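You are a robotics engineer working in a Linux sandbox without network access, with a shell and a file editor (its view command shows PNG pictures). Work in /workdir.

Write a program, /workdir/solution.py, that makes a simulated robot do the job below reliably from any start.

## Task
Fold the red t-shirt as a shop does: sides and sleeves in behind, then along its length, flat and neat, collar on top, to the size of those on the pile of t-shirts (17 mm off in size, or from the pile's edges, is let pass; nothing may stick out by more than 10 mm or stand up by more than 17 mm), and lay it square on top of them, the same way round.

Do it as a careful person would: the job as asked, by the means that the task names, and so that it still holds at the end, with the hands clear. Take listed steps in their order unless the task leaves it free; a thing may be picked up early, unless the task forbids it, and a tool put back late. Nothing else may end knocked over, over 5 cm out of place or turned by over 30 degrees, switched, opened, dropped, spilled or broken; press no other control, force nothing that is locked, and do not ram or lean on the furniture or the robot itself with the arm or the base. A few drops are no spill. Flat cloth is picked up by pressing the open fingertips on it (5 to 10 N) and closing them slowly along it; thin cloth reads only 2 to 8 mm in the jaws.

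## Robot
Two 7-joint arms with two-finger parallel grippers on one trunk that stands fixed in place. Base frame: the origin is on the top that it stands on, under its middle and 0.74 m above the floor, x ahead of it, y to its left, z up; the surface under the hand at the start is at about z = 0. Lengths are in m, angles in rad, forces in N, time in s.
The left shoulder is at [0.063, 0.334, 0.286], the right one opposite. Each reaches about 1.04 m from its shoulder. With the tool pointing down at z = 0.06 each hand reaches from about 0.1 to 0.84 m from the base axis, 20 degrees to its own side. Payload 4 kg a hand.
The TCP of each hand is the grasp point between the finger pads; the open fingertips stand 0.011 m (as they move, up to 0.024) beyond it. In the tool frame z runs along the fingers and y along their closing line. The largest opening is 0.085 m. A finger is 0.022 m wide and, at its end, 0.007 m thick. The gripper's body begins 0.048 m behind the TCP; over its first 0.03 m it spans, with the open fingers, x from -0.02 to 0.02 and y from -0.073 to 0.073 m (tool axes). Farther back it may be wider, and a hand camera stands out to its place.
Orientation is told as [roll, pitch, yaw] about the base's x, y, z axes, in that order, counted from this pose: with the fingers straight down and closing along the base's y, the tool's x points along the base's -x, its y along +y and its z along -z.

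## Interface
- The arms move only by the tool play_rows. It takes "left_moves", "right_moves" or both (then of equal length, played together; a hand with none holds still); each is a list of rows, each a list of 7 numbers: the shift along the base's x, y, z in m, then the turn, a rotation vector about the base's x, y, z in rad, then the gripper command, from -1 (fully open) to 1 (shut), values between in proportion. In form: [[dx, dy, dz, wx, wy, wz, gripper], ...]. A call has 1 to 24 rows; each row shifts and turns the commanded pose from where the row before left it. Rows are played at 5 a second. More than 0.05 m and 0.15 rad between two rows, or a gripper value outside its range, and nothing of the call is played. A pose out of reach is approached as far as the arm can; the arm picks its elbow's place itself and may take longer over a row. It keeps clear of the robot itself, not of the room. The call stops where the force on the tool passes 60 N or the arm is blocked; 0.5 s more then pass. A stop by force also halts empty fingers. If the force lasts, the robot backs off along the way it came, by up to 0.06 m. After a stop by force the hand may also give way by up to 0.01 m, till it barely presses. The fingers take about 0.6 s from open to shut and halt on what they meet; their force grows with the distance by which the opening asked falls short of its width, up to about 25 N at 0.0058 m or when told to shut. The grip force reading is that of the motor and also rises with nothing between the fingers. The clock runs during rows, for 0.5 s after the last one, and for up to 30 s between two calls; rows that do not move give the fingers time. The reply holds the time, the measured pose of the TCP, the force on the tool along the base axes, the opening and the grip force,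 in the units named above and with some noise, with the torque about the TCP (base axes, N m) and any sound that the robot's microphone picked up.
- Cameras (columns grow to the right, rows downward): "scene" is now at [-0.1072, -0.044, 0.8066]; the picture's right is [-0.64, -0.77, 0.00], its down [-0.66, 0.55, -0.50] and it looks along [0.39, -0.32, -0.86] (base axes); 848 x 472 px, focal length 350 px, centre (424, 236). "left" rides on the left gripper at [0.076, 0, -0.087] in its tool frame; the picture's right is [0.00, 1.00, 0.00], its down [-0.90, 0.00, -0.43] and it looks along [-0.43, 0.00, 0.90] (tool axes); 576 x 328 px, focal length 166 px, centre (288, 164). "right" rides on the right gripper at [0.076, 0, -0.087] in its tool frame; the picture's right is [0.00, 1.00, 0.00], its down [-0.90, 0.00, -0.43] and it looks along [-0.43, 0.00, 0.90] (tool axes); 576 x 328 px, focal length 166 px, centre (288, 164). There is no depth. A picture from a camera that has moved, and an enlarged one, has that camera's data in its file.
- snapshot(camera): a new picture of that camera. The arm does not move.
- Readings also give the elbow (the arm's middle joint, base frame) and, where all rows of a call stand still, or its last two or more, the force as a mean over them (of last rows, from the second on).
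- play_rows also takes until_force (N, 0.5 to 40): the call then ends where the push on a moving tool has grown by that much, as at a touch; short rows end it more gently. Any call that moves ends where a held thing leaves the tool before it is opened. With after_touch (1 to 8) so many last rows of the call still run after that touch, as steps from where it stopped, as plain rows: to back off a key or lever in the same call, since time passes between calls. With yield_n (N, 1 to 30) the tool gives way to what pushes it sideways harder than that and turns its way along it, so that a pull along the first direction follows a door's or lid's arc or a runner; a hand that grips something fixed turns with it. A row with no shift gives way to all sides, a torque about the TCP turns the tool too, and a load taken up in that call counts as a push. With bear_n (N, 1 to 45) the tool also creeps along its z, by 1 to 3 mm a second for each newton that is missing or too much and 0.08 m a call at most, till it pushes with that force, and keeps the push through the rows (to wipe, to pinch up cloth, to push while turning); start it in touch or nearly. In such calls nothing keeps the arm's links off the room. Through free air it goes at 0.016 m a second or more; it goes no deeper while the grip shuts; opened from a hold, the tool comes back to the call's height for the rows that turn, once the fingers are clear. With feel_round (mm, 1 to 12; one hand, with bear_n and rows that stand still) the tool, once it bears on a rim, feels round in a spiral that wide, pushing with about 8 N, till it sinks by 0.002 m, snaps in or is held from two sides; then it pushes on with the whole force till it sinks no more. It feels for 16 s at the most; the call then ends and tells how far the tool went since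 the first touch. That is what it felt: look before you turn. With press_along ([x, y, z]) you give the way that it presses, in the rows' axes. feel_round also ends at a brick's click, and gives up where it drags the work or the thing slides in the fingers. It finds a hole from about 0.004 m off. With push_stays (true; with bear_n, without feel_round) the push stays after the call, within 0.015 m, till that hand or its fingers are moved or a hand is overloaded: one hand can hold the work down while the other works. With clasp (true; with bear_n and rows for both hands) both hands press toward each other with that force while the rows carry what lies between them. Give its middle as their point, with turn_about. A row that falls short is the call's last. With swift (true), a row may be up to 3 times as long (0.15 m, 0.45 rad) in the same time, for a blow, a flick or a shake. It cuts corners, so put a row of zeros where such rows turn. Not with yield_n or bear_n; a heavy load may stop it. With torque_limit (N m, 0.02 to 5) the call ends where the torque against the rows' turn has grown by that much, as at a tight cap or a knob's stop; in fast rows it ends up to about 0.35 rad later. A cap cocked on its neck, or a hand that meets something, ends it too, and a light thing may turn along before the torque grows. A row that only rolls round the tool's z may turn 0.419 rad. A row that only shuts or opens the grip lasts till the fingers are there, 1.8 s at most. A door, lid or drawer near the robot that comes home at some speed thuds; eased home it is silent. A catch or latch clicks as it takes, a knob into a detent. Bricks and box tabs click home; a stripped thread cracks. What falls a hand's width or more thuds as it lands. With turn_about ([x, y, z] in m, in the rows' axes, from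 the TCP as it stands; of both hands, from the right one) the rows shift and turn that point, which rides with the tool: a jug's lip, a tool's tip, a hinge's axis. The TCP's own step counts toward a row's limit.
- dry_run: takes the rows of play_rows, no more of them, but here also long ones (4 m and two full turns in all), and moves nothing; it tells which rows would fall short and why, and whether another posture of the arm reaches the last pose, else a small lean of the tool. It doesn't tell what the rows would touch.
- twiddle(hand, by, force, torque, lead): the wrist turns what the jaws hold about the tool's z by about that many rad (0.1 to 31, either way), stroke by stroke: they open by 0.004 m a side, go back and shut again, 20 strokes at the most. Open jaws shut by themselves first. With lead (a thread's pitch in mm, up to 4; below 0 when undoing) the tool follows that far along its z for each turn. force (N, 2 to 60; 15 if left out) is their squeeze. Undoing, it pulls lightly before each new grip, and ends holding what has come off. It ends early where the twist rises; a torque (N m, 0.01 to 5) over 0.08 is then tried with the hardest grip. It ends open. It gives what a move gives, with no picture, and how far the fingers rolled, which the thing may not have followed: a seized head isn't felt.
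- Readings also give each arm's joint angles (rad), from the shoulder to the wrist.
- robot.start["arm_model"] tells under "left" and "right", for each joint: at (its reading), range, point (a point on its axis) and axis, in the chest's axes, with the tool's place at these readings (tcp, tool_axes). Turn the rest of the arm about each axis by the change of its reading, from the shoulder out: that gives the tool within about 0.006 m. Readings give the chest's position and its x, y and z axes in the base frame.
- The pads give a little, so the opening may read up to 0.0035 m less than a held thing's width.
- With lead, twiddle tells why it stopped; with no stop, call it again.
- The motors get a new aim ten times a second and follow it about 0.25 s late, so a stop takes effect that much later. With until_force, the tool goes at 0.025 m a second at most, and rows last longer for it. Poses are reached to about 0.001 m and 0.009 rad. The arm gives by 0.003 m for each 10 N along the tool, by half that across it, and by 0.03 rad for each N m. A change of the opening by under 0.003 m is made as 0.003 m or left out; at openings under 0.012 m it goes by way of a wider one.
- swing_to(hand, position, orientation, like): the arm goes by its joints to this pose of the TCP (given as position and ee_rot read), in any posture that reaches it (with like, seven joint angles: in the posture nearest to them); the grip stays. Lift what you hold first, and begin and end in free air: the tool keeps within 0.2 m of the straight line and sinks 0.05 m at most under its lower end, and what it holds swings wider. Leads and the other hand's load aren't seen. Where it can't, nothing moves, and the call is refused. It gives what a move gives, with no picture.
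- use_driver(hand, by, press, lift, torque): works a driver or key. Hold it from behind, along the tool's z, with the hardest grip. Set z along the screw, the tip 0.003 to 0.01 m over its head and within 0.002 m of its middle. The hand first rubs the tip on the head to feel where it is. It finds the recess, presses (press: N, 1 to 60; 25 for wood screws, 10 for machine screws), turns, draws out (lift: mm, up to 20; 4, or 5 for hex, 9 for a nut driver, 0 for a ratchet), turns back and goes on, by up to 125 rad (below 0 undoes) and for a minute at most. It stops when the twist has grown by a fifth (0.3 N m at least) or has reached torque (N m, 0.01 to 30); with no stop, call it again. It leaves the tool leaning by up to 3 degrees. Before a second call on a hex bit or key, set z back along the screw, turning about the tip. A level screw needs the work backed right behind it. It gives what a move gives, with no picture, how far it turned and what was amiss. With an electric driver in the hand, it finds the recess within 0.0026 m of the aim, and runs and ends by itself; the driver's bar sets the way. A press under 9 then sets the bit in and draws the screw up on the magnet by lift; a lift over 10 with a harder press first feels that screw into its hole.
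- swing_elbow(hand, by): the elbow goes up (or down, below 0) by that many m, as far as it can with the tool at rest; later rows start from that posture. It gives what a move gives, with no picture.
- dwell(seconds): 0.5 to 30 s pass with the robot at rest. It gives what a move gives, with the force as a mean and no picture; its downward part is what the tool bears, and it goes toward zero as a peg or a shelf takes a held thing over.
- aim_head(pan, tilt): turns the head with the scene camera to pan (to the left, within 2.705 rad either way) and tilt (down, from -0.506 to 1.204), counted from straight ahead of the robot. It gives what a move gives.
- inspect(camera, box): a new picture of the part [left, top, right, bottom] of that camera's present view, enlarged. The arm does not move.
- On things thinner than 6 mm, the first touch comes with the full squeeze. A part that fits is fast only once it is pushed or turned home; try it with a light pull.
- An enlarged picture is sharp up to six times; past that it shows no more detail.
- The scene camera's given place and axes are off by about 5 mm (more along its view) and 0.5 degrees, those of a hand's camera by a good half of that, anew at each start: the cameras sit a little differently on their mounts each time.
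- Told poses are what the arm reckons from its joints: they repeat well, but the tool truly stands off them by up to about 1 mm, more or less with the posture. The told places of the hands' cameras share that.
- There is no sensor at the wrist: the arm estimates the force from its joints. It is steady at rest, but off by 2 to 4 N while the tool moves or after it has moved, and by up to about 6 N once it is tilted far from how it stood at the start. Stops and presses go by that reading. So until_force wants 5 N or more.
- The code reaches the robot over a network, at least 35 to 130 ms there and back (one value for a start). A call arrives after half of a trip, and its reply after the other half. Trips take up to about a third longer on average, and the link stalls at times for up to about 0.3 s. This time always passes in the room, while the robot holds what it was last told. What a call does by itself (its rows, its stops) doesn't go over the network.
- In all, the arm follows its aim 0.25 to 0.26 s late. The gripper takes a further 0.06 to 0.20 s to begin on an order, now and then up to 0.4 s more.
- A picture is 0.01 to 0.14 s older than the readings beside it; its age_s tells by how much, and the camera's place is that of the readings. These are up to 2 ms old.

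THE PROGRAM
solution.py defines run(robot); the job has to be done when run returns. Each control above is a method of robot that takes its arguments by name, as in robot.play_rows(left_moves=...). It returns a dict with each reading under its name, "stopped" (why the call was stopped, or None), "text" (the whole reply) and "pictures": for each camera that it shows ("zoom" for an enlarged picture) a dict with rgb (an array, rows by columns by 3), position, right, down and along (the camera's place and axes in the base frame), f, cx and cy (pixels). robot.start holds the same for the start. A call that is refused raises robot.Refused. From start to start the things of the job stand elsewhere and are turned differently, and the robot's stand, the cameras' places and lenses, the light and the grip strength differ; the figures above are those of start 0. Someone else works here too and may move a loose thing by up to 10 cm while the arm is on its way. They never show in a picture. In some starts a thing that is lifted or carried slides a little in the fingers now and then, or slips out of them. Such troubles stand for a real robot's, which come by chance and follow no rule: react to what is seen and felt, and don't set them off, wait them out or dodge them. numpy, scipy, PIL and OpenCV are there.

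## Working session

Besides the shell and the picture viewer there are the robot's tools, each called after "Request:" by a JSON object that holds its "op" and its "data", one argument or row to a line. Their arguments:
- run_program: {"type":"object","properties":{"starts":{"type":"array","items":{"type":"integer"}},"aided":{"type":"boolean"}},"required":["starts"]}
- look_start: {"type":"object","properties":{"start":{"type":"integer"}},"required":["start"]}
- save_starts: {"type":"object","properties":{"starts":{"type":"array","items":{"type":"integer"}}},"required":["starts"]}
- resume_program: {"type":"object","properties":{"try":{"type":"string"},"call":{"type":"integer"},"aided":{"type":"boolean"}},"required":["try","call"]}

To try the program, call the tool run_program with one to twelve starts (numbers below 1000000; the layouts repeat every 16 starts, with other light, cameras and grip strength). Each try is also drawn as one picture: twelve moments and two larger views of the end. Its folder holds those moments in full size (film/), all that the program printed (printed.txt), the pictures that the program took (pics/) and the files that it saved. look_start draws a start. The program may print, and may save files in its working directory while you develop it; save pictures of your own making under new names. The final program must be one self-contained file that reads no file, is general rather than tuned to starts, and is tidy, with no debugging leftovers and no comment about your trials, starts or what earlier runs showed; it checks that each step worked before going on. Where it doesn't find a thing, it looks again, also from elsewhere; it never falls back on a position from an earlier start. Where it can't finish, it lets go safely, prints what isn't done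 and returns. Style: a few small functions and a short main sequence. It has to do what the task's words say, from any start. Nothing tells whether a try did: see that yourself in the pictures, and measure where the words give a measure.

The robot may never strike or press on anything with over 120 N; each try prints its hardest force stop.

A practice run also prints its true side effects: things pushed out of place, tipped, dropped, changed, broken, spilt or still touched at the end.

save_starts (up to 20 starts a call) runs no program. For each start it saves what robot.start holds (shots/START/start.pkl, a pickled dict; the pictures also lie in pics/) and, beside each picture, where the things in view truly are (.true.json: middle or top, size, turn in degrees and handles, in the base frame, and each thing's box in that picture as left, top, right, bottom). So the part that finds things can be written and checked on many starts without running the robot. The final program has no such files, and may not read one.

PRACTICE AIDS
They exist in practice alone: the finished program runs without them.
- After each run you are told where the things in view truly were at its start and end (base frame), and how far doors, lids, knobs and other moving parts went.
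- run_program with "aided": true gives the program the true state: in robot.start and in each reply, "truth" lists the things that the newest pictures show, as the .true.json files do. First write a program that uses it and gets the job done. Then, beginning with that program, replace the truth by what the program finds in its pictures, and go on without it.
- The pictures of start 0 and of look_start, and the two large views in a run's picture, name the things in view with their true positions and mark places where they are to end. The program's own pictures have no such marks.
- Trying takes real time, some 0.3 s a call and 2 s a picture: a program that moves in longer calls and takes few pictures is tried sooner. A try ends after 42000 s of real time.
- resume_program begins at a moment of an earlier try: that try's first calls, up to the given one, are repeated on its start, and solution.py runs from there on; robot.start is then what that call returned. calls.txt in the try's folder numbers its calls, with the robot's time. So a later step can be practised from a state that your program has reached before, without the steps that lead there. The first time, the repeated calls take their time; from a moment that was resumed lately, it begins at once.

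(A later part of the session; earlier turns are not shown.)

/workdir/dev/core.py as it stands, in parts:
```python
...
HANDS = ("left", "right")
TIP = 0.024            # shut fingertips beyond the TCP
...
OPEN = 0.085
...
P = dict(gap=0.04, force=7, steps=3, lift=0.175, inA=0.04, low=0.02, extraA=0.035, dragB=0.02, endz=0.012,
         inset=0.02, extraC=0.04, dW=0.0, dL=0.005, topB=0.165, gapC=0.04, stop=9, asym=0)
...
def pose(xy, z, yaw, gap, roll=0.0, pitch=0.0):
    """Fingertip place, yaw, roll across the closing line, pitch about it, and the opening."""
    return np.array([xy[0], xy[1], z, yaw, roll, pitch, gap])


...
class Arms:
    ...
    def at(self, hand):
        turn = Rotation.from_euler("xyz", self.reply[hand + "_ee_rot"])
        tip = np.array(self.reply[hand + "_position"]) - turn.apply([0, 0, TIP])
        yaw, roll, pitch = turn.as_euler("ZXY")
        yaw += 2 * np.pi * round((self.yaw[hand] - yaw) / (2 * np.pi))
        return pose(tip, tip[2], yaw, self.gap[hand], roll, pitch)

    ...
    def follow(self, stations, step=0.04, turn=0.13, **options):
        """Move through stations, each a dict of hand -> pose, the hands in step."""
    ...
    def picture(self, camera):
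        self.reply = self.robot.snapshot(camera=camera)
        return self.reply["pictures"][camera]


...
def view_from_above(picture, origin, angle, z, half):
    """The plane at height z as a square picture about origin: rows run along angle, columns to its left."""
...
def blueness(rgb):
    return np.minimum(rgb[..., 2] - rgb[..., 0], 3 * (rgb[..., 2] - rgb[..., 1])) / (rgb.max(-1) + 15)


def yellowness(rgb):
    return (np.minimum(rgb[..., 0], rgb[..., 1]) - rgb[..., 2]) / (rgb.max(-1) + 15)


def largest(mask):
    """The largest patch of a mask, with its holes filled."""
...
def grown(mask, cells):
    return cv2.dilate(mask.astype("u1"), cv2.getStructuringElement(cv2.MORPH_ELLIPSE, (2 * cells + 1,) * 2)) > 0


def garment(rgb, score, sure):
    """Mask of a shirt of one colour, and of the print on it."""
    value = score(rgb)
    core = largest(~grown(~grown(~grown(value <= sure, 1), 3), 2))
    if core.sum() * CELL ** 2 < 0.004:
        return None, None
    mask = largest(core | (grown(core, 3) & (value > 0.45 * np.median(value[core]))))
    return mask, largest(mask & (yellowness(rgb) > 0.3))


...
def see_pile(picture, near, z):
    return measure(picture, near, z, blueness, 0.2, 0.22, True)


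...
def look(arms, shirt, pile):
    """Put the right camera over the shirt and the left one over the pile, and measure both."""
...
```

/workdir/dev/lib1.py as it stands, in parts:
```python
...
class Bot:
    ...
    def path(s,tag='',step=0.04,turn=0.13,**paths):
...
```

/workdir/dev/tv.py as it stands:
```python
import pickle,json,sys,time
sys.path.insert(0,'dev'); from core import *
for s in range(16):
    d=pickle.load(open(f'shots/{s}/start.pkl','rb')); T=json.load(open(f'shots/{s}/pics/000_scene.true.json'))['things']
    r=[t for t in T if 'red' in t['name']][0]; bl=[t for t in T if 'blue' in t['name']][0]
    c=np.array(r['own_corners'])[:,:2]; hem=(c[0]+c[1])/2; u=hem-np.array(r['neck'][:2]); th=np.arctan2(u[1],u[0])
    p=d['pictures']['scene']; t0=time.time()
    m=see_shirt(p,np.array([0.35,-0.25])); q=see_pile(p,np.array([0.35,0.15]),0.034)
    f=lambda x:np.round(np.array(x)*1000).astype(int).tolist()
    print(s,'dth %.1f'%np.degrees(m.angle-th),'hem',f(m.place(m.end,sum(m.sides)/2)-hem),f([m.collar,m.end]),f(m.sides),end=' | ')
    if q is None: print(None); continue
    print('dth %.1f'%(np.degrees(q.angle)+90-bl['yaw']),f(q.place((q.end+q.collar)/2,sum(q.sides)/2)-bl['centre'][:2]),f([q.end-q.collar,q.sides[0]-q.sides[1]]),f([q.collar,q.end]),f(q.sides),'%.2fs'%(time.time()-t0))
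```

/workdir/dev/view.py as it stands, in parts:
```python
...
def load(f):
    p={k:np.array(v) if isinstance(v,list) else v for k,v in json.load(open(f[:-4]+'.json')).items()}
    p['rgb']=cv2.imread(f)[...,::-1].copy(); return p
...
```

```bash
cd /workdir && cat > dev/tv2.py <<'E'
import pickle,json,sys,time
sys.path.insert(0,'dev'); from core import *
ims=[]
for s in (6,7,9,12,0,8):
    d=pickle.load(open(f'shots/{s}/start.pkl','rb'))
    rgb,t=view_from_above(d['pictures']['scene'],np.array([.35,.15]),0,.034,.3)
    b=blueness(rgb); y=yellowness(rgb)
    ims.append(np.vstack([rgb[...,::-1],np.dstack([b*500]*3),np.dstack([y*500]*3)]))
    print(s,np.percentile(b,[50,88,92,95,99]).round(2),np.percentile(y,[50,90,98,99.5,99.9]).round(2))
cv2.imwrite('pics/a.png',np.clip(np.hstack(ims),0,255).astype('u1'))
E
python3 dev/tv2.py
```

```text
6 [-0.36  0.    0.17  0.29  0.32] [0.11 0.13 0.15 0.27 0.3 ]
7 [-0.35 -0.16  0.2   0.29  0.32] [0.11 0.13 0.16 0.25 0.27]
9 [-0.33 -0.05  0.27  0.35  0.38] [0.1  0.13 0.14 0.26 0.3 ]
12 [-0.45  0.    0.15  0.24  0.27] [0.14 0.17 0.2  0.28 0.3 ]
0 [-0.34  0.    0.35  0.39  0.42] [0.11 0.12 0.14 0.32 0.41]
8 [-0.43 -0.03  0.38  0.42  0.45] [0.09 0.12 0.13 0.33 0.41]
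```

View /workdir/pics/a.png

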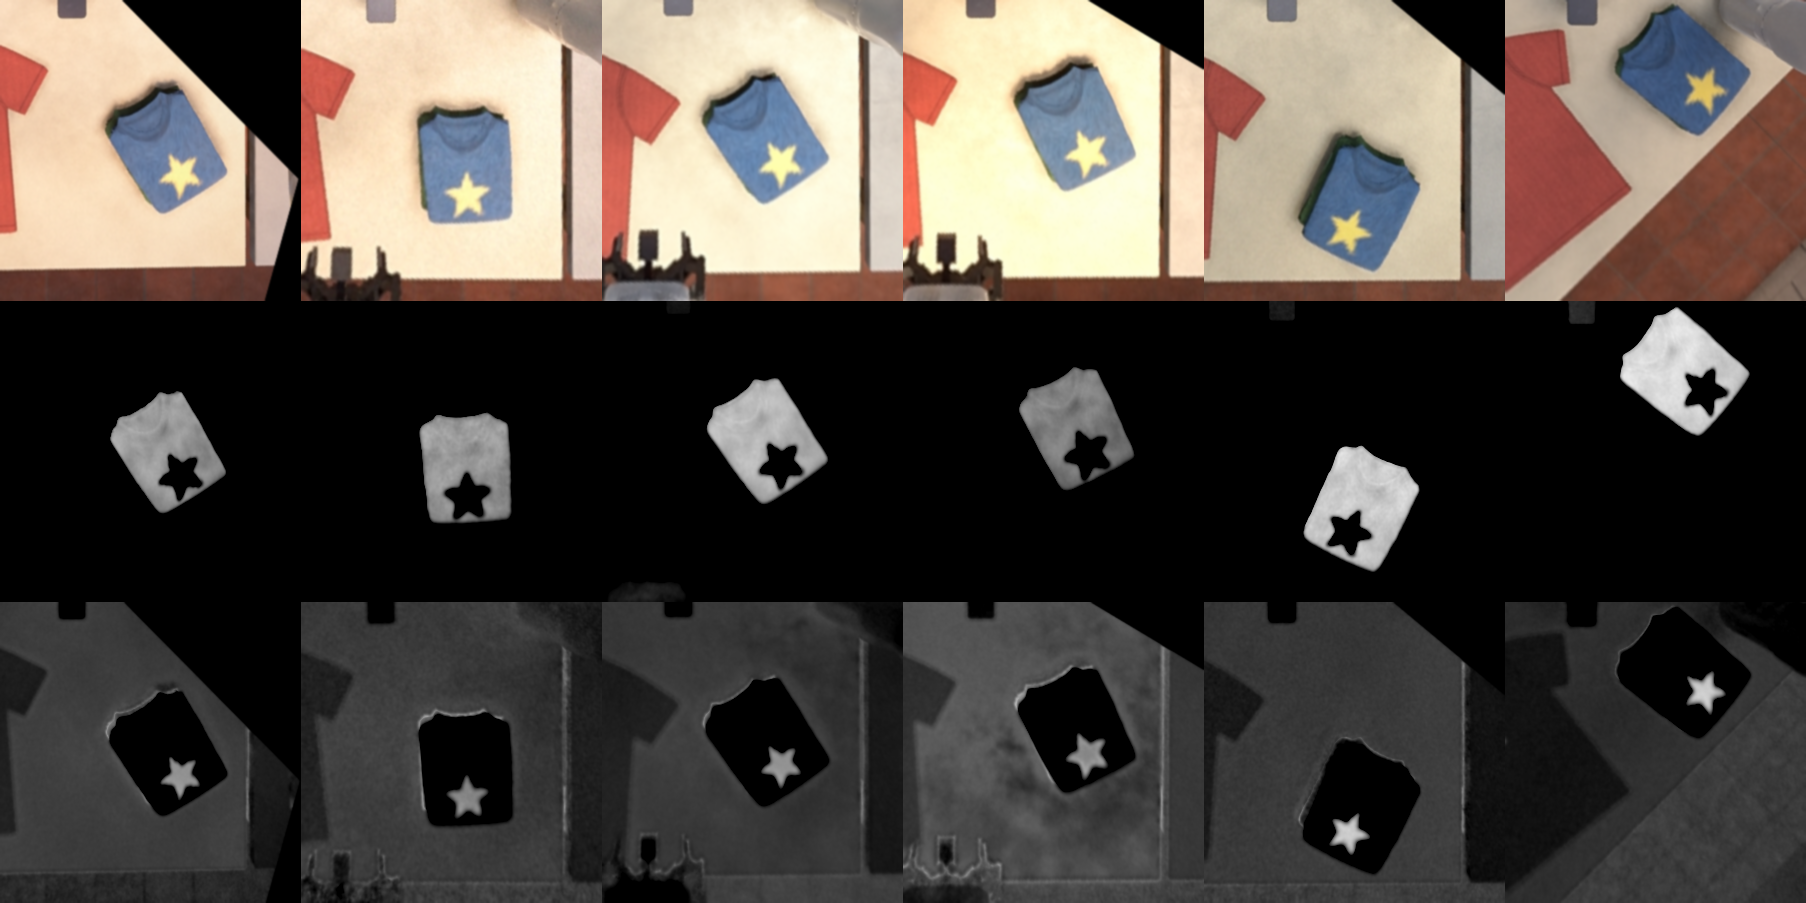

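```bash
cd /workdir && python3 - <<'E'
s=open('dev/core.py').read()
s=s.replace('''    mask = largest(core | (grown(core, 3) & (value > 0.45 * np.median(value[core]))))
    return mask, largest(mask & (yellowness(rgb) > 0.3))''','''    cloth = grown(core, 3) & (value > 0.3 * np.median(value[core]))
    inside = largest(~grown(~grown(cloth, 8), 9))
    star = largest(inside & ~cloth & (rgb[..., 1] > 1.2 * np.median(rgb[core, 1])))
    return largest(cloth | grown(star, 2) & inside), star''')
s=s.replace('''def yellowness(rgb):
    return (np.minimum(rgb[..., 0], rgb[..., 1]) - rgb[..., 2]) / (rgb.max(-1) + 15)


''','')
s=s.replace("blueness, 0.2, 0.22","blueness, 0.15, 0.22")
open('dev/core.py','w').write(s)
E
python3 dev/tv.py
cat > dev/hooks.py <<'E'

# ---- dev hooks
import os, time, traceback
T0=time.time()
def LOG(*a):
    with open('log.txt','a') as f: print(*a,file=f)
def mm(x): return np.round(np.array(x,float)*1000).astype(int).tolist()
class Spy:
    def __init__(s,robot): s._r=robot; s.start=robot.start; s.Refused=robot.Refused; s.n=0
    def __getattr__(s,name):
        f=getattr(s._r,name)
        def call(**k):
            import inspect as I
            r=f(**k); s.n+=1; s.last=r
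            who=[x.function for x in I.stack()[1:6] if x.function not in('follow','picture','call','run','<module>','_run')][:2]
            LOG(f"#{s.n} [{time.time()-T0:5.0f}s t={r.get('clock',0):.1f}] {name} {'<'.join(who)} {k.get('camera','')} {'STOP '+r['stopped'] if r['stopped'] else ''}")
            if name not in('snapshot','inspect','dry_run'):
                for h in HANDS:
                    R=Rotation.from_euler('xyz',r[h+'_ee_rot'])
                    LOG('    ',h[0],mm(np.array(r[h+'_position'])-R.apply([0,0,TIP])),np.round(R.as_euler('ZXY'),2).tolist(),'F',r[h+'_force'],'gap',r[h+'_finger_gap'],r[h+'_finger_force'],'q',np.round(r[h+'_joint angles'],1).tolist())
                for ln in r['text'].split('\n'):
                    if not ln.startswith(('left_','right_','chest','head','clock')) and 'joints allow' not in ln: LOG('     !',ln)
            if k.get('bear_n'): LOG('PINCH',[(r[h+'_finger_gap'],r[h+'_finger_force']) for h in HANDS])
            t=[t for t in r.get('truth',[]) if 'red' in t['name']]
            if t and name=='snapshot': s.red=t[0]
            return r
        return call
NSEE=[0]
_see_shirt=see_shirt; _see_pile=see_pile
def see_shirt(picture,near,*a,**k):
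    m=_see_shirt(picture,near,*a,**k); NSEE[0]+=1
    if m is None: LOG('SHIRT none'); return m
    idx=[np.argmin(abs(m.ticks-s)) for s in np.linspace(m.collar+0.045,m.end-0.012,6)]
    LOG('SHIRT',mm(m.origin),'%.1f'%np.degrees(m.angle),'s',mm([m.collar,m.end]),'L',mm(np.nan_to_num(m.left[idx])),'R',mm(np.nan_to_num(m.right[idx])))
    t=getattr(SPY[0],'red',None)
    if t:
        c=np.array(t['own_corners']); neck=np.array(t['neck'][:2]); loc=[mm([(p[:2]-neck)@m.u,(p[:2]-neck)@m.n,p[2]]) for p in c]
        LOG('TRUE hemR,hemL,slvL,slvR',loc,'neck',mm([(neck-m.origin)@m.u,(neck-m.origin)@m.n]),'top',t['top_z'],'open',t.get('lies_open'))
    cv2.imwrite(f'shirt{NSEE[0]}.png',np.clip(m.rgb[::-1,::-1,::-1],0,255).astype('u1'))
    return m
def see_pile(*a,**k):
    m=_see_pile(*a,**k)
    if m is None: LOG('PILE none'); return m
    LOG('PILE',mm(m.place((m.end+m.collar)/2,sum(m.sides)/2)),'%.1f'%(np.degrees(m.angle)+90),'size',mm([m.sides[0]-m.sides[1],m.end-m.collar]))
    return m
SPY=[None]
_run=run
def final_views(robot):
    arms=Arms(robot); arms.reply=robot.last
    for h in HANDS:
        arms.yaw[h]=np.pi; arms.yaw[h]=arms.at(h)[3]; arms.gap[h]=robot.last[h+'_finger_gap']
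    pile=LASTPILE[0]
    c=pile.place((pile.end+pile.collar)/2,0)
    arms.follow([{h:arms.at(h)+[0,0,0.1,0,0,0,0] for h in HANDS}])
    arms.follow([{'left':pose(c+0.02*pile.u,0.2,pile.angle+np.pi,OPEN),'right':pose([0.35,-0.3],0.25,np.pi/2+pile.angle,OPEN)}])
    p=arms.picture('left'); 
    arms.follow([{'left':pose([0.4,0.45],0.3,pile.angle+np.pi,OPEN)}])
    p=arms.picture('scene'); d=np.r_[c,0.05]-p['position']; z=d@p['along']; u=p['cx']+p['f']*(d@p['right'])/z; v=p['cy']+p['f']*(d@p['down'])/z
    robot.inspect(camera='scene',box=[int(max(0,u-100)),int(max(0,v-70)),int(min(848,u+100)),int(min(472,v+70))])
    LOG('END',robot.red if hasattr(robot,'red') else '')
LASTPILE=[None]
def run(robot):
    k=int(os.getcwd().split('start')[-1].split('_')[0]); P.update(VAR(k)); LOG('VARIANT',k,VAR(k))
    spy=SPY[0]=Spy(robot)
    try:
        arms,shirt,pile=_run(spy); LASTPILE[0]=pile
        if P['stop']>=3: final_views(spy)
        else: look(arms,shirt,pile)
    except Exception as e:
        LOG(traceback.format_exc()); print('EXC',e)
E
cat > dev/var.py <<'E'
def VAR(k):
    return [dict(),dict(gap=0.03,gapC=0.03),dict(gap=0.05,gapC=0.05),dict(force=10),dict(force=5),dict(steps=2),dict(asym=1),dict(dragB=0.0),
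            dict(dragB=0.04,extraA=0.02),dict(extraA=0.055,inA=0.06),dict(low=0.035),dict(endz=0.02)][k%16]
E
cat dev/core.py dev/var.py dev/hooks.py > solution.py
```

```text
0 dth -0.1 hem [5, -3] [-173, 281] [169, -167] | dth 1.3 [0, 2] [222, 177] [-169, 53] [90, -87] 0.12s
1 dth 0.3 hem [9, 6] [-173, 281] [167, -166] | dth 1.8 [0, 6] [222, 176] [-171, 51] [90, -86] 0.11s
2 dth 0.5 hem [-9, 4] [-173, 279] [167, -167] | dth 1.0 [-14, 3] [222, 176] [-171, 51] [90, -86] 0.11s
3 dth -0.1 hem [-2, -7] [-173, 279] [167, -167] | dth 0.6 [-6, -7] [222, 176] [-171, 51] [91, -86] 0.11s
4 dth 0.2 hem [-1, 5] [-171, 279] [167, -165] | dth 1.4 [-8, 1] [222, 173] [-171, 51] [89, -84] 0.11s
5 dth -0.1 hem [-3, -10] [-173, 279] [167, -167] | dth 0.8 [-5, -10] [224, 175] [-173, 51] [89, -86] 0.11s
6 dth 0.1 hem [-13, -3] [-169, 273] [165, -163] | dth 1.2 [-20, -19] [214, 168] [-165, 49] [85, -83] 0.10s
7 dth 0.3 hem [-2, 13] [-169, 275] [165, -163] | dth 1.6 [-3, 8] [218, 173] [-169, 49] [88, -84] 0.11s
8 dth -0.4 hem [22, -3] [-175, 287] [171, -171] | dth 0.1 [11, 1] [226, 180] [-173, 53] [92, -88] 0.11s
9 dth 0.8 hem [-9, 6] [-171, 277] [165, -165] | dth 1.0 [-16, -1] [222, 173] [-171, 51] [89, -85] 0.11s
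10 dth 0.1 hem [-3, -1] [-171, 279] [167, -165] | dth 1.2 [-7, -1] [220, 175] [-169, 51] [89, -85] 0.11s
11 dth -0.2 hem [3, -4] [-173, 281] [167, -165] | dth 0.4 [-3, -3] [222, 175] [-171, 51] [90, -86] 0.10s
12 dth 0.2 hem [-5, 0] [-171, 277] [167, -165] | None
13 dth -0.2 hem [19, -11] [-173, 284] [169, -168] | dth 2.1 [7, -8] [225, 177] [-173, 52] [91, -86] 0.11s
14 dth 0.2 hem [0, 3] [-171, 279] [167, -165] | dth 1.4 [-8, 3] [222, 177] [-169, 53] [90, -87] 0.10s
15 dth -0.2 hem [6, 1] [-171, 279] [167, -165] | dth 1.6 [5, 1] [222, 177] [-169, 53] [91, -86] 0.10s
```

Request:
{"op": "run_program", "data": {
  "starts": [0,1,2,3,4,5,6,7,9,10],
  "aided": true
}}

```text
start 0: the program ran to its end; ended at 0 s after 0 calls; force stops 0; side effects: none; picture: runs/006_start0/film.png
truly, at the start (base frame, m): red t-shirt middle [0.347, -0.293, 0.002], its own corners (two of the hem, then the upper outer ends) [[0.567, -0.474, 0.002], [0.589, -0.142, 0.002], [0.249, -0.033, 0.003], [0.216, -0.537, 0.003]], the middle of its top edge [0.144, -0.279, 0.002], 100% lying open; folded blue t-shirt middle [0.461, 0.163, 0.031], turned 63.0 degrees; folded green t-shirt middle [0.452, 0.159, 0.01], turned 60.0 degrees
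truly, at the end (base frame, m): red t-shirt middle [0.347, -0.293, 0.002], its own corners (two of the hem, then the upper outer ends) [[0.567, -0.474, 0.002], [0.589, -0.142, 0.002], [0.249, -0.033, 0.003], [0.216, -0.537, 0.003]], the middle of its top edge [0.144, -0.279, 0.002], 100% lying open; folded blue t-shirt middle [0.461, 0.163, 0.031], turned 63.0 degrees; folded green t-shirt middle [0.452, 0.159, 0.01], turned 60.0 degrees
EXC 'function' object is not subscriptable

start 1: the program ran to its end; ended at 0 s after 0 calls; force stops 0; side effects: none; picture: runs/006_start1/film.png
truly, at the start (base frame, m): red t-shirt middle [0.339, -0.294, 0.002], its own corners (two of the hem, then the upper outer ends) [[0.578, -0.449, 0.002], [0.562, -0.117, 0.002], [0.212, -0.048, 0.003], [0.238, -0.552, 0.002]], the middle of its top edge [0.136, -0.304, 0.002], 100% lying open; folded blue t-shirt middle [0.414, 0.156, 0.031], turned 83.0 degrees; folded green t-shirt middle [0.404, 0.16, 0.01], turned 80.0 degrees
truly, at the end (base frame, m): red t-shirt middle [0.339, -0.294, 0.002], its own corners (two of the hem, then the upper outer ends) [[0.578, -0.449, 0.002], [0.562, -0.117, 0.002], [0.212, -0.048, 0.003], [0.238, -0.552, 0.002]], the middle of its top edge [0.136, -0.304, 0.002], 100% lying open; folded blue t-shirt middle [0.414, 0.156, 0.031], turned 83.0 degrees; folded green t-shirt middle [0.404, 0.16, 0.01], turned 80.0 degrees
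EXC 'function' object is not subscriptable

start 2: the program ran to its end; ended at 0 s after 0 calls; force stops 0; side effects: none; picture: runs/006_start2/film.png
truly, at the start (base frame, m): red t-shirt middle [0.345, -0.289, 0.002], its own corners (two of the hem, then the upper outer ends) [[0.589, -0.435, 0.002], [0.562, -0.103, 0.002], [0.21, -0.047, 0.003], [0.252, -0.55, 0.003]], the middle of its top edge [0.143, -0.306, 0.002], 100% lying open; folded blue t-shirt middle [0.335, 0.178, 0.031], turned 119.0 degrees; folded green t-shirt middle [0.329, 0.174, 0.01], turned 117.0 degrees
truly, at the end (base frame, m): red t-shirt middle [0.345, -0.289, 0.002], its own corners (two of the hem, then the upper outer ends) [[0.589, -0.435, 0.002], [0.562, -0.103, 0.002], [0.21, -0.047, 0.003], [0.252, -0.55, 0.003]], the middle of its top edge [0.143, -0.306, 0.002], 100% lying open; folded blue t-shirt middle [0.335, 0.178, 0.031], turned 119.0 degrees; folded green t-shirt middle [0.329, 0.174, 0.01], turned 117.0 degrees
EXC 'function' object is not subscriptable

start 3: the program ran to its end; ended at 0 s after 0 calls; force stops 0; side effects: none; picture: runs/006_start3/film.png
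truly, at the start (base frame, m): red t-shirt middle [0.351, -0.307, 0.002], its own corners (two of the hem, then the upper outer ends) [[0.569, -0.49, 0.002], [0.594, -0.158, 0.002], [0.256, -0.046, 0.003], [0.217, -0.549, 0.003]], the middle of its top edge [0.149, -0.291, 0.002], 100% lying open; folded blue t-shirt middle [0.486, 0.166, 0.031], turned 99.0 degrees; folded green t-shirt middle [0.475, 0.155, 0.01], turned 96.0 degrees
truly, at the end (base frame, m): red t-shirt middle [0.351, -0.307, 0.002], its own corners (two of the hem, then the upper outer ends) [[0.569, -0.49, 0.002], [0.594, -0.158, 0.002], [0.256, -0.046, 0.003], [0.217, -0.549, 0.003]], the middle of its top edge [0.149, -0.291, 0.002], 100% lying open; folded blue t-shirt middle [0.486, 0.166, 0.031], turned 99.0 degrees; folded green t-shirt middle [0.475, 0.155, 0.01], turned 96.0 degrees
EXC 'function' object is not subscriptable

start 4: the program ran to its end; ended at 0 s after 0 calls; force stops 0; side effects: none; picture: runs/006_start4/film.png
truly, at the start (base frame, m): red t-shirt middle [0.345, -0.322, 0.002], its own corners (two of the hem, then the upper outer ends) [[0.545, -0.525, 0.002], [0.601, -0.197, 0.002], [0.274, -0.054, 0.003], [0.189, -0.551, 0.003]], the middle of its top edge [0.145, -0.288, 0.002], 100% lying open; folded blue t-shirt middle [0.427, 0.151, 0.031], turned 105.0 degrees; folded green t-shirt middle [0.417, 0.138, 0.01], turned 102.0 degrees
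truly, at the end (base frame, m): red t-shirt middle [0.345, -0.322, 0.002], its own corners (two of the hem, then the upper outer ends) [[0.545, -0.525, 0.002], [0.601, -0.197, 0.002], [0.274, -0.054, 0.003], [0.189, -0.551, 0.003]], the middle of its top edge [0.145, -0.288, 0.002], 100% lying open; folded blue t-shirt middle [0.427, 0.151, 0.031], turned 105.0 degrees; folded green t-shirt middle [0.417, 0.138, 0.01], turned 102.0 degrees
EXC 'function' object is not subscriptable

start 5: the program ran to its end; ended at 0 s after 0 calls; force stops 0; side effects: none; picture: runs/006_start5/film.png
truly, at the start (base frame, m): red t-shirt middle [0.404, -0.284, 0.002], its own corners (two of the hem, then the upper outer ends) [[0.606, -0.485, 0.002], [0.659, -0.156, 0.002], [0.331, -0.017, 0.003], [0.251, -0.515, 0.003]], the middle of its top edge [0.204, -0.252, 0.002], 100% lying open; folded blue t-shirt middle [0.491, 0.138, 0.031], turned 109.0 degrees; folded green t-shirt middle [0.482, 0.128, 0.01], turned 107.0 degrees; white wash basket middle [0.12, -0.73, 0.033], turned 90.0 degrees
truly, at the end (base frame, m): red t-shirt middle [0.404, -0.284, 0.002], its own corners (two of the hem, then the upper outer ends) [[0.606, -0.485, 0.002], [0.659, -0.156, 0.002], [0.331, -0.017, 0.003], [0.251, -0.515, 0.003]], the middle of its top edge [0.204, -0.252, 0.002], 100% lying open; folded blue t-shirt middle [0.491, 0.138, 0.031], turned 109.0 degrees; folded green t-shirt middle [0.482, 0.128, 0.01], turned 107.0 degrees; white wash basket middle [0.12, -0.73, 0.033], turned 90.0 degrees
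EXC 'function' object is not subscriptable

start 6: the program ran to its end; ended at 0 s after 0 calls; force stops 0; side effects: none; picture: runs/006_start6/film.png
truly, at the start (base frame, m): red t-shirt middle [0.335, -0.296, 0.002], its own corners (two of the hem, then the upper outer ends) [[0.578, -0.444, 0.002], [0.553, -0.112, 0.002], [0.202, -0.053, 0.003], [0.239, -0.556, 0.003]], the middle of its top edge [0.133, -0.311, 0.002], 100% lying open; folded blue t-shirt middle [0.368, 0.201, 0.031], turned 120.0 degrees; folded green t-shirt middle [0.362, 0.196, 0.01], turned 118.0 degrees
truly, at the end (base frame, m): red t-shirt middle [0.335, -0.296, 0.002], its own corners (two of the hem, then the upper outer ends) [[0.578, -0.444, 0.002], [0.553, -0.112, 0.002], [0.202, -0.053, 0.003], [0.239, -0.556, 0.003]], the middle of its top edge [0.133, -0.311, 0.002], 100% lying open; folded blue t-shirt middle [0.368, 0.201, 0.031], turned 120.0 degrees; folded green t-shirt middle [0.362, 0.196, 0.01], turned 118.0 degrees
EXC 'function' object is not subscriptable

start 7: the program ran to its end; ended at 0 s after 0 calls; force stops 0; side effects: none; picture: runs/006_start7/film.png
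truly, at the start (base frame, m): red t-shirt middle [0.342, -0.296, 0.002], its own corners (two of the hem, then the upper outer ends) [[0.592, -0.433, 0.002], [0.552, -0.103, 0.002], [0.198, -0.059, 0.003], [0.258, -0.56, 0.002]], the middle of its top edge [0.141, -0.32, 0.002], 100% lying open; folded blue t-shirt middle [0.385, 0.173, 0.031], turned 92.0 degrees; folded green t-shirt middle [0.375, 0.168, 0.01], turned 90.0 degrees
truly, at the end (base frame, m): red t-shirt middle [0.342, -0.296, 0.002], its own corners (two of the hem, then the upper outer ends) [[0.592, -0.433, 0.002], [0.552, -0.103, 0.002], [0.198, -0.059, 0.003], [0.258, -0.56, 0.002]], the middle of its top edge [0.141, -0.32, 0.002], 100% lying open; folded blue t-shirt middle [0.385, 0.173, 0.031], turned 92.0 degrees; folded green t-shirt middle [0.375, 0.168, 0.01], turned 90.0 degrees
EXC 'function' object is not subscriptable

start 9: the program ran to its end; ended at 0 s after 0 calls; force stops 0; side effects: none; picture: runs/006_start9/film.png
truly, at the start (base frame, m): red t-shirt middle [0.368, -0.26, 0.002], its own corners (two of the hem, then the upper outer ends) [[0.588, -0.441, 0.002], [0.61, -0.109, 0.002], [0.27, 0.0, 0.003], [0.237, -0.504, 0.003]], the middle of its top edge [0.165, -0.246, 0.002], 100% lying open; folded blue t-shirt middle [0.341, 0.177, 0.031], turned 123.0 degrees; folded green t-shirt middle [0.336, 0.172, 0.01], turned 120.0 degrees
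truly, at the end (base frame, m): red t-shirt middle [0.368, -0.26, 0.002], its own corners (two of the hem, then the upper outer ends) [[0.588, -0.441, 0.002], [0.61, -0.109, 0.002], [0.27, 0.0, 0.003], [0.237, -0.504, 0.003]], the middle of its top edge [0.165, -0.246, 0.002], 100% lying open; folded blue t-shirt middle [0.341, 0.177, 0.031], turned 123.0 degrees; folded green t-shirt middle [0.336, 0.172, 0.01], turned 120.0 degrees
EXC 'function' object is not subscriptable

start 10: the program ran to its end; ended at 0 s after 0 calls; force stops 0; side effects: none; picture: runs/006_start10/film.png
truly, at the start (base frame, m): red t-shirt middle [0.365, -0.29, 0.002], its own corners (two of the hem, then the upper outer ends) [[0.602, -0.449, 0.002], [0.59, -0.116, 0.002], [0.242, -0.042, 0.003], [0.259, -0.546, 0.003]], the middle of its top edge [0.162, -0.297, 0.002], 100% lying open; folded blue t-shirt middle [0.366, 0.137, 0.031], turned 80.0 degrees; folded green t-shirt middle [0.357, 0.14, 0.01], turned 78.0 degrees
truly, at the end (base frame, m): red t-shirt middle [0.365, -0.29, 0.002], its own corners (two of the hem, then the upper outer ends) [[0.602, -0.449, 0.002], [0.59, -0.116, 0.002], [0.242, -0.042, 0.003], [0.259, -0.546, 0.003]], the middle of its top edge [0.162, -0.297, 0.002], 100% lying open; folded blue t-shirt middle [0.366, 0.137, 0.031], turned 80.0 degrees; folded green t-shirt middle [0.357, 0.14, 0.01], turned 78.0 degrees
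EXC 'function' object is not subscriptable
```

```bash
cd /workdir && sed -i 's/s.Refused=robot.Refused; s.n=0/s.Refused=robot.Refused; s.n=0; s.red=None/' dev/hooks.py && cat > dev/mock.py <<'E'
"""Kinematic smoke test: pictures are the start's scene picture warped through the table plane."""
import pickle,sys,os,numpy as np,cv2,runpy
from scipy.spatial.transform import Rotation as R
class Refused(Exception): pass
class Mock:
    Refused=Refused
    def __init__(s,k):
        s.start=pickle.load(open(f'/workdir/shots/{k}/start.pkl','rb')); s.t=0
        s.p={h:np.array(s.start[h+'_position']) for h in('left','right')}; s.R={h:R.identity() for h in s.p}; s.g={h:0.085 for h in s.p}
    def rep(s,pics={}):
        r=dict(s.start); r['pictures']=pics; r['clock']=s.t; r['text']=''
        for h in s.p: r[h+'_position']=s.p[h].tolist(); r[h+'_ee_rot']=s.R[h].as_euler('xyz').tolist(); r[h+'_finger_gap']=max(s.g[h],0.0045); r[h+'_finger_force']=7.
        return r
    def play_rows(s,left_moves=None,right_moves=None,**k):
        for h,rows in(('left',left_moves),('right',right_moves)):
            if rows is None: continue
            assert 1<=len(rows)<=24
            for r in rows:
                assert np.linalg.norm(r[:3])<=0.05 and (np.linalg.norm(r[3:6])<=0.15 or (np.linalg.norm(r[:3])<1e-6 and np.linalg.norm(r[3:6])<0.419)) and abs(r[6])<=1,r
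                s.p[h]=s.p[h]+r[:3]; s.R[h]=R.from_rotvec(r[3:6])*s.R[h]; s.g[h]=(1-r[6])/2*0.085
        s.t+=0.5+0.2*len(left_moves or right_moves); return s.rep()
    def swing_to(s,hand,position,orientation,like=None):
        s.p[hand]=np.array(position); s.R[hand]=R.from_euler('xyz',orientation); return s.rep()
    def swing_elbow(s,**k): return s.rep()
    def dwell(s,**k): return s.rep()
    def aim_head(s,**k): return s.rep()
    def dry_run(s,**k): return s.rep()
    def cam(s,c):
        sc=s.start['pictures']['scene']
        if c=='scene': return sc
        M=s.R[c].as_matrix()@np.diag([-1,1,-1.])
        p=dict(position=s.p[c]+M@[.076,0,-.087],right=M@[0,1,0],down=M@[-.9028,0,-.4301],along=M@[-.4301,0,.9028],f=166.,cx=288.,cy=164.)
        u,v=np.meshgrid(np.arange(576)+.5,np.arange(328)+.5)
        d=p['along']+((u-288)/166)[...,None]*p['right']+((v-164)/166)[...,None]*p['down']
        X=p['position']+d*((0.005-p['position'][2])/np.minimum(d[...,2],-1e-3))[...,None]-sc['position']; z=np.maximum(X@sc['along'],1e-3)
        p['rgb']=cv2.remap(sc['rgb'],(sc['cx']-.5+sc['f']*(X@sc['right'])/z).astype('f4'),(sc['cy']-.5+sc['f']*(X@sc['down'])/z).astype('f4'),1)
        return p
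    def snapshot(s,camera): return s.rep({camera:s.cam(camera)})
    def inspect(s,camera,box): return s.rep({'zoom':s.cam(camera)})
for k in map(int,sys.argv[1:]):
    d=f'/tmp/mock_start{k}'; os.makedirs(d,exist_ok=True); os.chdir(d)
    if os.path.exists('log.txt'): os.remove('log.txt')
    m=Mock(k%16); runpy.run_path('/workdir/solution.py')['run'](m); print(k,'done t=%.0f'%m.t)
E
cat > dev/build.sh <<'E'
cd /workdir; cat dev/core.py dev/var.py dev/hooks.py > solution.py
E
sh dev/build.sh; python3 dev/mock.py 0 5 6; grep -E "SHIRT|PILE|Trace|Error" /tmp/mock_start5/log.txt
```

```text
0 done t=60
5 done t=59
6 done t=60
SHIRT [354, -286] -9.2 s [-173, 279] L [153, 257, 207, 167, 167, 167] R [-153, -257, -207, -167, -167, -167]
PILE [486, 128] 109.8 size [175, 224]
SHIRT [354, -287] -9.1 s [-173, 279] L [153, 259, 207, 167, 167, 167] R [-155, -257, -207, -167, -167, -167]
PILE [516, 134] 109.6 size [167, 214]
SHIRT [354, -286] -9.2 s [-173, 279] L [153, 257, 205, 167, 167, 167] R [-155, -257, -207, -167, -167, -167]
PILE [518, 134] 109.4 size [167, 214]
SHIRT [354, -286] -9.2 s [-173, 279] L [153, 257, 205, 167, 167, 167] R [-155, -257, -207, -167, -167, -167]
PILE [518, 134] 109.6 size [167, 214]
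```

Request:
{"op": "run_program", "data": {
  "starts": [0,1,2,3,4,5,6,7,9,10],
  "aided": true
}}

```text
start 0: the program ran to its end; ended at 6 s after 3 calls; force stops 0; side effects: none; picture: runs/007_start0/film.png
truly, at the start (base frame, m): red t-shirt middle [0.347, -0.293, 0.002], its own corners (two of the hem, then the upper outer ends) [[0.567, -0.474, 0.002], [0.589, -0.142, 0.002], [0.249, -0.033, 0.003], [0.216, -0.537, 0.003]], the middle of its top edge [0.144, -0.279, 0.002], 100% lying open; folded blue t-shirt middle [0.461, 0.163, 0.031], turned 63.0 degrees; folded green t-shirt middle [0.452, 0.159, 0.01], turned 60.0 degrees
truly, at the end (base frame, m): red t-shirt middle [0.347, -0.293, 0.002], its own corners (two of the hem, then the upper outer ends) [[0.567, -0.474, 0.002], [0.589, -0.142, 0.002], [0.249, -0.033, 0.003], [0.216, -0.537, 0.003]], the middle of its top edge [0.144, -0.279, 0.002], 100% lying open; folded blue t-shirt middle [0.461, 0.163, 0.031], turned 63.0 degrees; folded green t-shirt middle [0.452, 0.159, 0.01], turned 60.0 degrees
EXC 'left_ee_rot'

start 1: the program ran to its end; ended at 7 s after 4 calls; force stops 0; side effects: none; picture: runs/007_start1/film.png
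truly, at the start (base frame, m): red t-shirt middle [0.339, -0.294, 0.002], its own corners (two of the hem, then the upper outer ends) [[0.578, -0.449, 0.002], [0.562, -0.117, 0.002], [0.212, -0.048, 0.003], [0.238, -0.552, 0.002]], the middle of its top edge [0.136, -0.304, 0.002], 100% lying open; folded blue t-shirt middle [0.414, 0.156, 0.031], turned 83.0 degrees; folded green t-shirt middle [0.404, 0.16, 0.01], turned 80.0 degrees
truly, at the end (base frame, m): red t-shirt middle [0.339, -0.294, 0.002], its own corners (two of the hem, then the upper outer ends) [[0.578, -0.449, 0.002], [0.562, -0.117, 0.002], [0.212, -0.048, 0.003], [0.238, -0.552, 0.002]], the middle of its top edge [0.136, -0.304, 0.002], 100% lying open; folded blue t-shirt middle [0.414, 0.156, 0.031], turned 83.0 degrees; folded green t-shirt middle [0.404, 0.16, 0.01], turned 80.0 degrees
EXC 'left_ee_rot'

start 2: the program ran to its end; ended at 7 s after 4 calls; force stops 0; side effects: none; picture: runs/007_start2/film.png
truly, at the start (base frame, m): red t-shirt middle [0.345, -0.289, 0.002], its own corners (two of the hem, then the upper outer ends) [[0.589, -0.435, 0.002], [0.562, -0.103, 0.002], [0.21, -0.047, 0.003], [0.252, -0.55, 0.003]], the middle of its top edge [0.143, -0.306, 0.002], 100% lying open; folded blue t-shirt middle [0.335, 0.178, 0.031], turned 119.0 degrees; folded green t-shirt middle [0.329, 0.174, 0.01], turned 117.0 degrees
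truly, at the end (base frame, m): red t-shirt middle [0.345, -0.289, 0.002], its own corners (two of the hem, then the upper outer ends) [[0.589, -0.435, 0.002], [0.562, -0.103, 0.002], [0.21, -0.047, 0.003], [0.252, -0.55, 0.003]], the middle of its top edge [0.143, -0.306, 0.002], 100% lying open; folded blue t-shirt middle [0.335, 0.178, 0.031], turned 119.0 degrees; folded green t-shirt middle [0.329, 0.174, 0.01], turned 117.0 degrees
EXC 'left_ee_rot'

start 3: the program ran to its end; ended at 6 s after 3 calls; force stops 0; side effects: none; picture: runs/007_start3/film.png
truly, at the start (base frame, m): red t-shirt middle [0.351, -0.307, 0.002], its own corners (two of the hem, then the upper outer ends) [[0.569, -0.49, 0.002], [0.594, -0.158, 0.002], [0.256, -0.046, 0.003], [0.217, -0.549, 0.003]], the middle of its top edge [0.149, -0.291, 0.002], 100% lying open; folded blue t-shirt middle [0.486, 0.166, 0.031], turned 99.0 degrees; folded green t-shirt middle [0.475, 0.155, 0.01], turned 96.0 degrees
truly, at the end (base frame, m): red t-shirt middle [0.351, -0.307, 0.002], its own corners (two of the hem, then the upper outer ends) [[0.569, -0.49, 0.002], [0.594, -0.158, 0.002], [0.256, -0.046, 0.003], [0.217, -0.549, 0.003]], the middle of its top edge [0.149, -0.291, 0.002], 100% lying open; folded blue t-shirt middle [0.486, 0.166, 0.031], turned 99.0 degrees; folded green t-shirt middle [0.475, 0.155, 0.01], turned 96.0 degrees
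EXC 'left_ee_rot'

start 4: the program ran to its end; ended at 6 s after 3 calls; force stops 0; side effects: none; picture: runs/007_start4/film.png
truly, at the start (base frame, m): red t-shirt middle [0.345, -0.322, 0.002], its own corners (two of the hem, then the upper outer ends) [[0.545, -0.525, 0.002], [0.601, -0.197, 0.002], [0.274, -0.054, 0.003], [0.189, -0.551, 0.003]], the middle of its top edge [0.145, -0.288, 0.002], 100% lying open; folded blue t-shirt middle [0.427, 0.151, 0.031], turned 105.0 degrees; folded green t-shirt middle [0.417, 0.138, 0.01], turned 102.0 degrees
truly, at the end (base frame, m): red t-shirt middle [0.345, -0.322, 0.002], its own corners (two of the hem, then the upper outer ends) [[0.545, -0.525, 0.002], [0.601, -0.197, 0.002], [0.274, -0.054, 0.003], [0.189, -0.551, 0.003]], the middle of its top edge [0.145, -0.288, 0.002], 100% lying open; folded blue t-shirt middle [0.427, 0.151, 0.031], turned 105.0 degrees; folded green t-shirt middle [0.417, 0.138, 0.01], turned 102.0 degrees
EXC 'left_ee_rot'

start 5: the program ran to its end; ended at 6 s after 3 calls; force stops 0; side effects: none; picture: runs/007_start5/film.png
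truly, at the start (base frame, m): red t-shirt middle [0.404, -0.284, 0.002], its own corners (two of the hem, then the upper outer ends) [[0.606, -0.485, 0.002], [0.659, -0.156, 0.002], [0.331, -0.017, 0.003], [0.251, -0.515, 0.003]], the middle of its top edge [0.204, -0.252, 0.002], 100% lying open; folded blue t-shirt middle [0.491, 0.138, 0.031], turned 109.0 degrees; folded green t-shirt middle [0.482, 0.128, 0.01], turned 107.0 degrees; white wash basket middle [0.12, -0.73, 0.033], turned 90.0 degrees
truly, at the end (base frame, m): red t-shirt middle [0.404, -0.284, 0.002], its own corners (two of the hem, then the upper outer ends) [[0.606, -0.485, 0.002], [0.659, -0.156, 0.002], [0.331, -0.017, 0.003], [0.251, -0.515, 0.003]], the middle of its top edge [0.204, -0.252, 0.002], 100% lying open; folded blue t-shirt middle [0.491, 0.138, 0.031], turned 109.0 degrees; folded green t-shirt middle [0.482, 0.128, 0.01], turned 107.0 degrees
EXC 'left_ee_rot'

start 6: the program ran to its end; ended at 7 s after 4 calls; force stops 0; side effects: none; picture: runs/007_start6/film.png
truly, at the start (base frame, m): red t-shirt middle [0.335, -0.296, 0.002], its own corners (two of the hem, then the upper outer ends) [[0.578, -0.444, 0.002], [0.553, -0.112, 0.002], [0.202, -0.053, 0.003], [0.239, -0.556, 0.003]], the middle of its top edge [0.133, -0.311, 0.002], 100% lying open; folded blue t-shirt middle [0.368, 0.201, 0.031], turned 120.0 degrees; folded green t-shirt middle [0.362, 0.196, 0.01], turned 118.0 degrees
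truly, at the end (base frame, m): red t-shirt middle [0.335, -0.296, 0.002], its own corners (two of the hem, then the upper outer ends) [[0.578, -0.444, 0.002], [0.553, -0.112, 0.002], [0.202, -0.053, 0.003], [0.239, -0.556, 0.003]], the middle of its top edge [0.133, -0.311, 0.002], 100% lying open; folded blue t-shirt middle [0.368, 0.201, 0.031], turned 120.0 degrees; folded green t-shirt middle [0.362, 0.196, 0.01], turned 118.0 degrees
EXC 'left_ee_rot'

start 7: the program ran to its end; ended at 7 s after 4 calls; force stops 0; side effects: none; picture: runs/007_start7/film.png
truly, at the start (base frame, m): red t-shirt middle [0.342, -0.296, 0.002], its own corners (two of the hem, then the upper outer ends) [[0.592, -0.433, 0.002], [0.552, -0.103, 0.002], [0.198, -0.059, 0.003], [0.258, -0.56, 0.002]], the middle of its top edge [0.141, -0.32, 0.002], 100% lying open; folded blue t-shirt middle [0.385, 0.173, 0.031], turned 92.0 degrees; folded green t-shirt middle [0.375, 0.168, 0.01], turned 90.0 degrees
truly, at the end (base frame, m): red t-shirt middle [0.342, -0.296, 0.002], its own corners (two of the hem, then the upper outer ends) [[0.592, -0.433, 0.002], [0.552, -0.103, 0.002], [0.198, -0.059, 0.003], [0.258, -0.56, 0.002]], the middle of its top edge [0.141, -0.32, 0.002], 100% lying open; folded blue t-shirt middle [0.385, 0.173, 0.031], turned 92.0 degrees; folded green t-shirt middle [0.375, 0.168, 0.01], turned 90.0 degrees
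EXC 'left_ee_rot'

start 9: the program ran to its end; ended at 6 s after 3 calls; force stops 0; side effects: none; picture: runs/007_start9/film.png
truly, at the start (base frame, m): red t-shirt middle [0.368, -0.26, 0.002], its own corners (two of the hem, then the upper outer ends) [[0.588, -0.441, 0.002], [0.61, -0.109, 0.002], [0.27, 0.0, 0.003], [0.237, -0.504, 0.003]], the middle of its top edge [0.165, -0.246, 0.002], 100% lying open; folded blue t-shirt middle [0.341, 0.177, 0.031], turned 123.0 degrees; folded green t-shirt middle [0.336, 0.172, 0.01], turned 120.0 degrees
truly, at the end (base frame, m): red t-shirt middle [0.368, -0.26, 0.002], its own corners (two of the hem, then the upper outer ends) [[0.588, -0.441, 0.002], [0.61, -0.109, 0.002], [0.27, 0.0, 0.003], [0.237, -0.504, 0.003]], the middle of its top edge [0.165, -0.246, 0.002], 100% lying open; folded blue t-shirt middle [0.341, 0.177, 0.031], turned 123.0 degrees; folded green t-shirt middle [0.336, 0.172, 0.01], turned 120.0 degrees
EXC 'left_ee_rot'

start 10: the program ran to its end; ended at 7 s after 4 calls; force stops 0; side effects: none; picture: runs/007_start10/film.png
truly, at the start (base frame, m): red t-shirt middle [0.365, -0.29, 0.002], its own corners (two of the hem, then the upper outer ends) [[0.602, -0.449, 0.002], [0.59, -0.116, 0.002], [0.242, -0.042, 0.003], [0.259, -0.546, 0.003]], the middle of its top edge [0.162, -0.297, 0.002], 100% lying open; folded blue t-shirt middle [0.366, 0.137, 0.031], turned 80.0 degrees; folded green t-shirt middle [0.357, 0.14, 0.01], turned 78.0 degrees
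truly, at the end (base frame, m): red t-shirt middle [0.365, -0.29, 0.002], its own corners (two of the hem, then the upper outer ends) [[0.602, -0.449, 0.002], [0.59, -0.116, 0.002], [0.242, -0.042, 0.003], [0.259, -0.546, 0.003]], the middle of its top edge [0.162, -0.297, 0.002], 100% lying open; folded blue t-shirt middle [0.366, 0.137, 0.031], turned 80.0 degrees; folded green t-shirt middle [0.357, 0.14, 0.01], turned 78.0 degrees
EXC 'left_ee_rot'
```

```bash
cd /workdir; for s in 0 1 2 3 4 5 6 7 9 10; do grep -hE "^(VARIANT|PINCH|TRUE|SHIRT|     !|Failed|.*Error)" runs/007_start$s/log.txt | awk '/^SHIRT/{n++; if(n<=2) next} /^TRUE/{m++; if(m<=1) next} {print}' | cut -c1-200; done
```

```text
VARIANT 0 {}
KeyError: 'left_ee_rot'
VARIANT 1 {'gap': 0.03, 'gapC': 0.03}
KeyError: 'left_ee_rot'
VARIANT 2 {'gap': 0.05, 'gapC': 0.05}
KeyError: 'left_ee_rot'
VARIANT 3 {'force': 10}
KeyError: 'left_ee_rot'
VARIANT 4 {'force': 5}
KeyError: 'left_ee_rot'
VARIANT 5 {'steps': 2}
KeyError: 'left_ee_rot'
VARIANT 6 {'asym': 1}
KeyError: 'left_ee_rot'
VARIANT 7 {'dragB': 0.0}
KeyError: 'left_ee_rot'
VARIANT 9 {'extraA': 0.055, 'inA': 0.06}
KeyError: 'left_ee_rot'
VARIANT 10 {'low': 0.035}
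KeyError: 'left_ee_rot'
```

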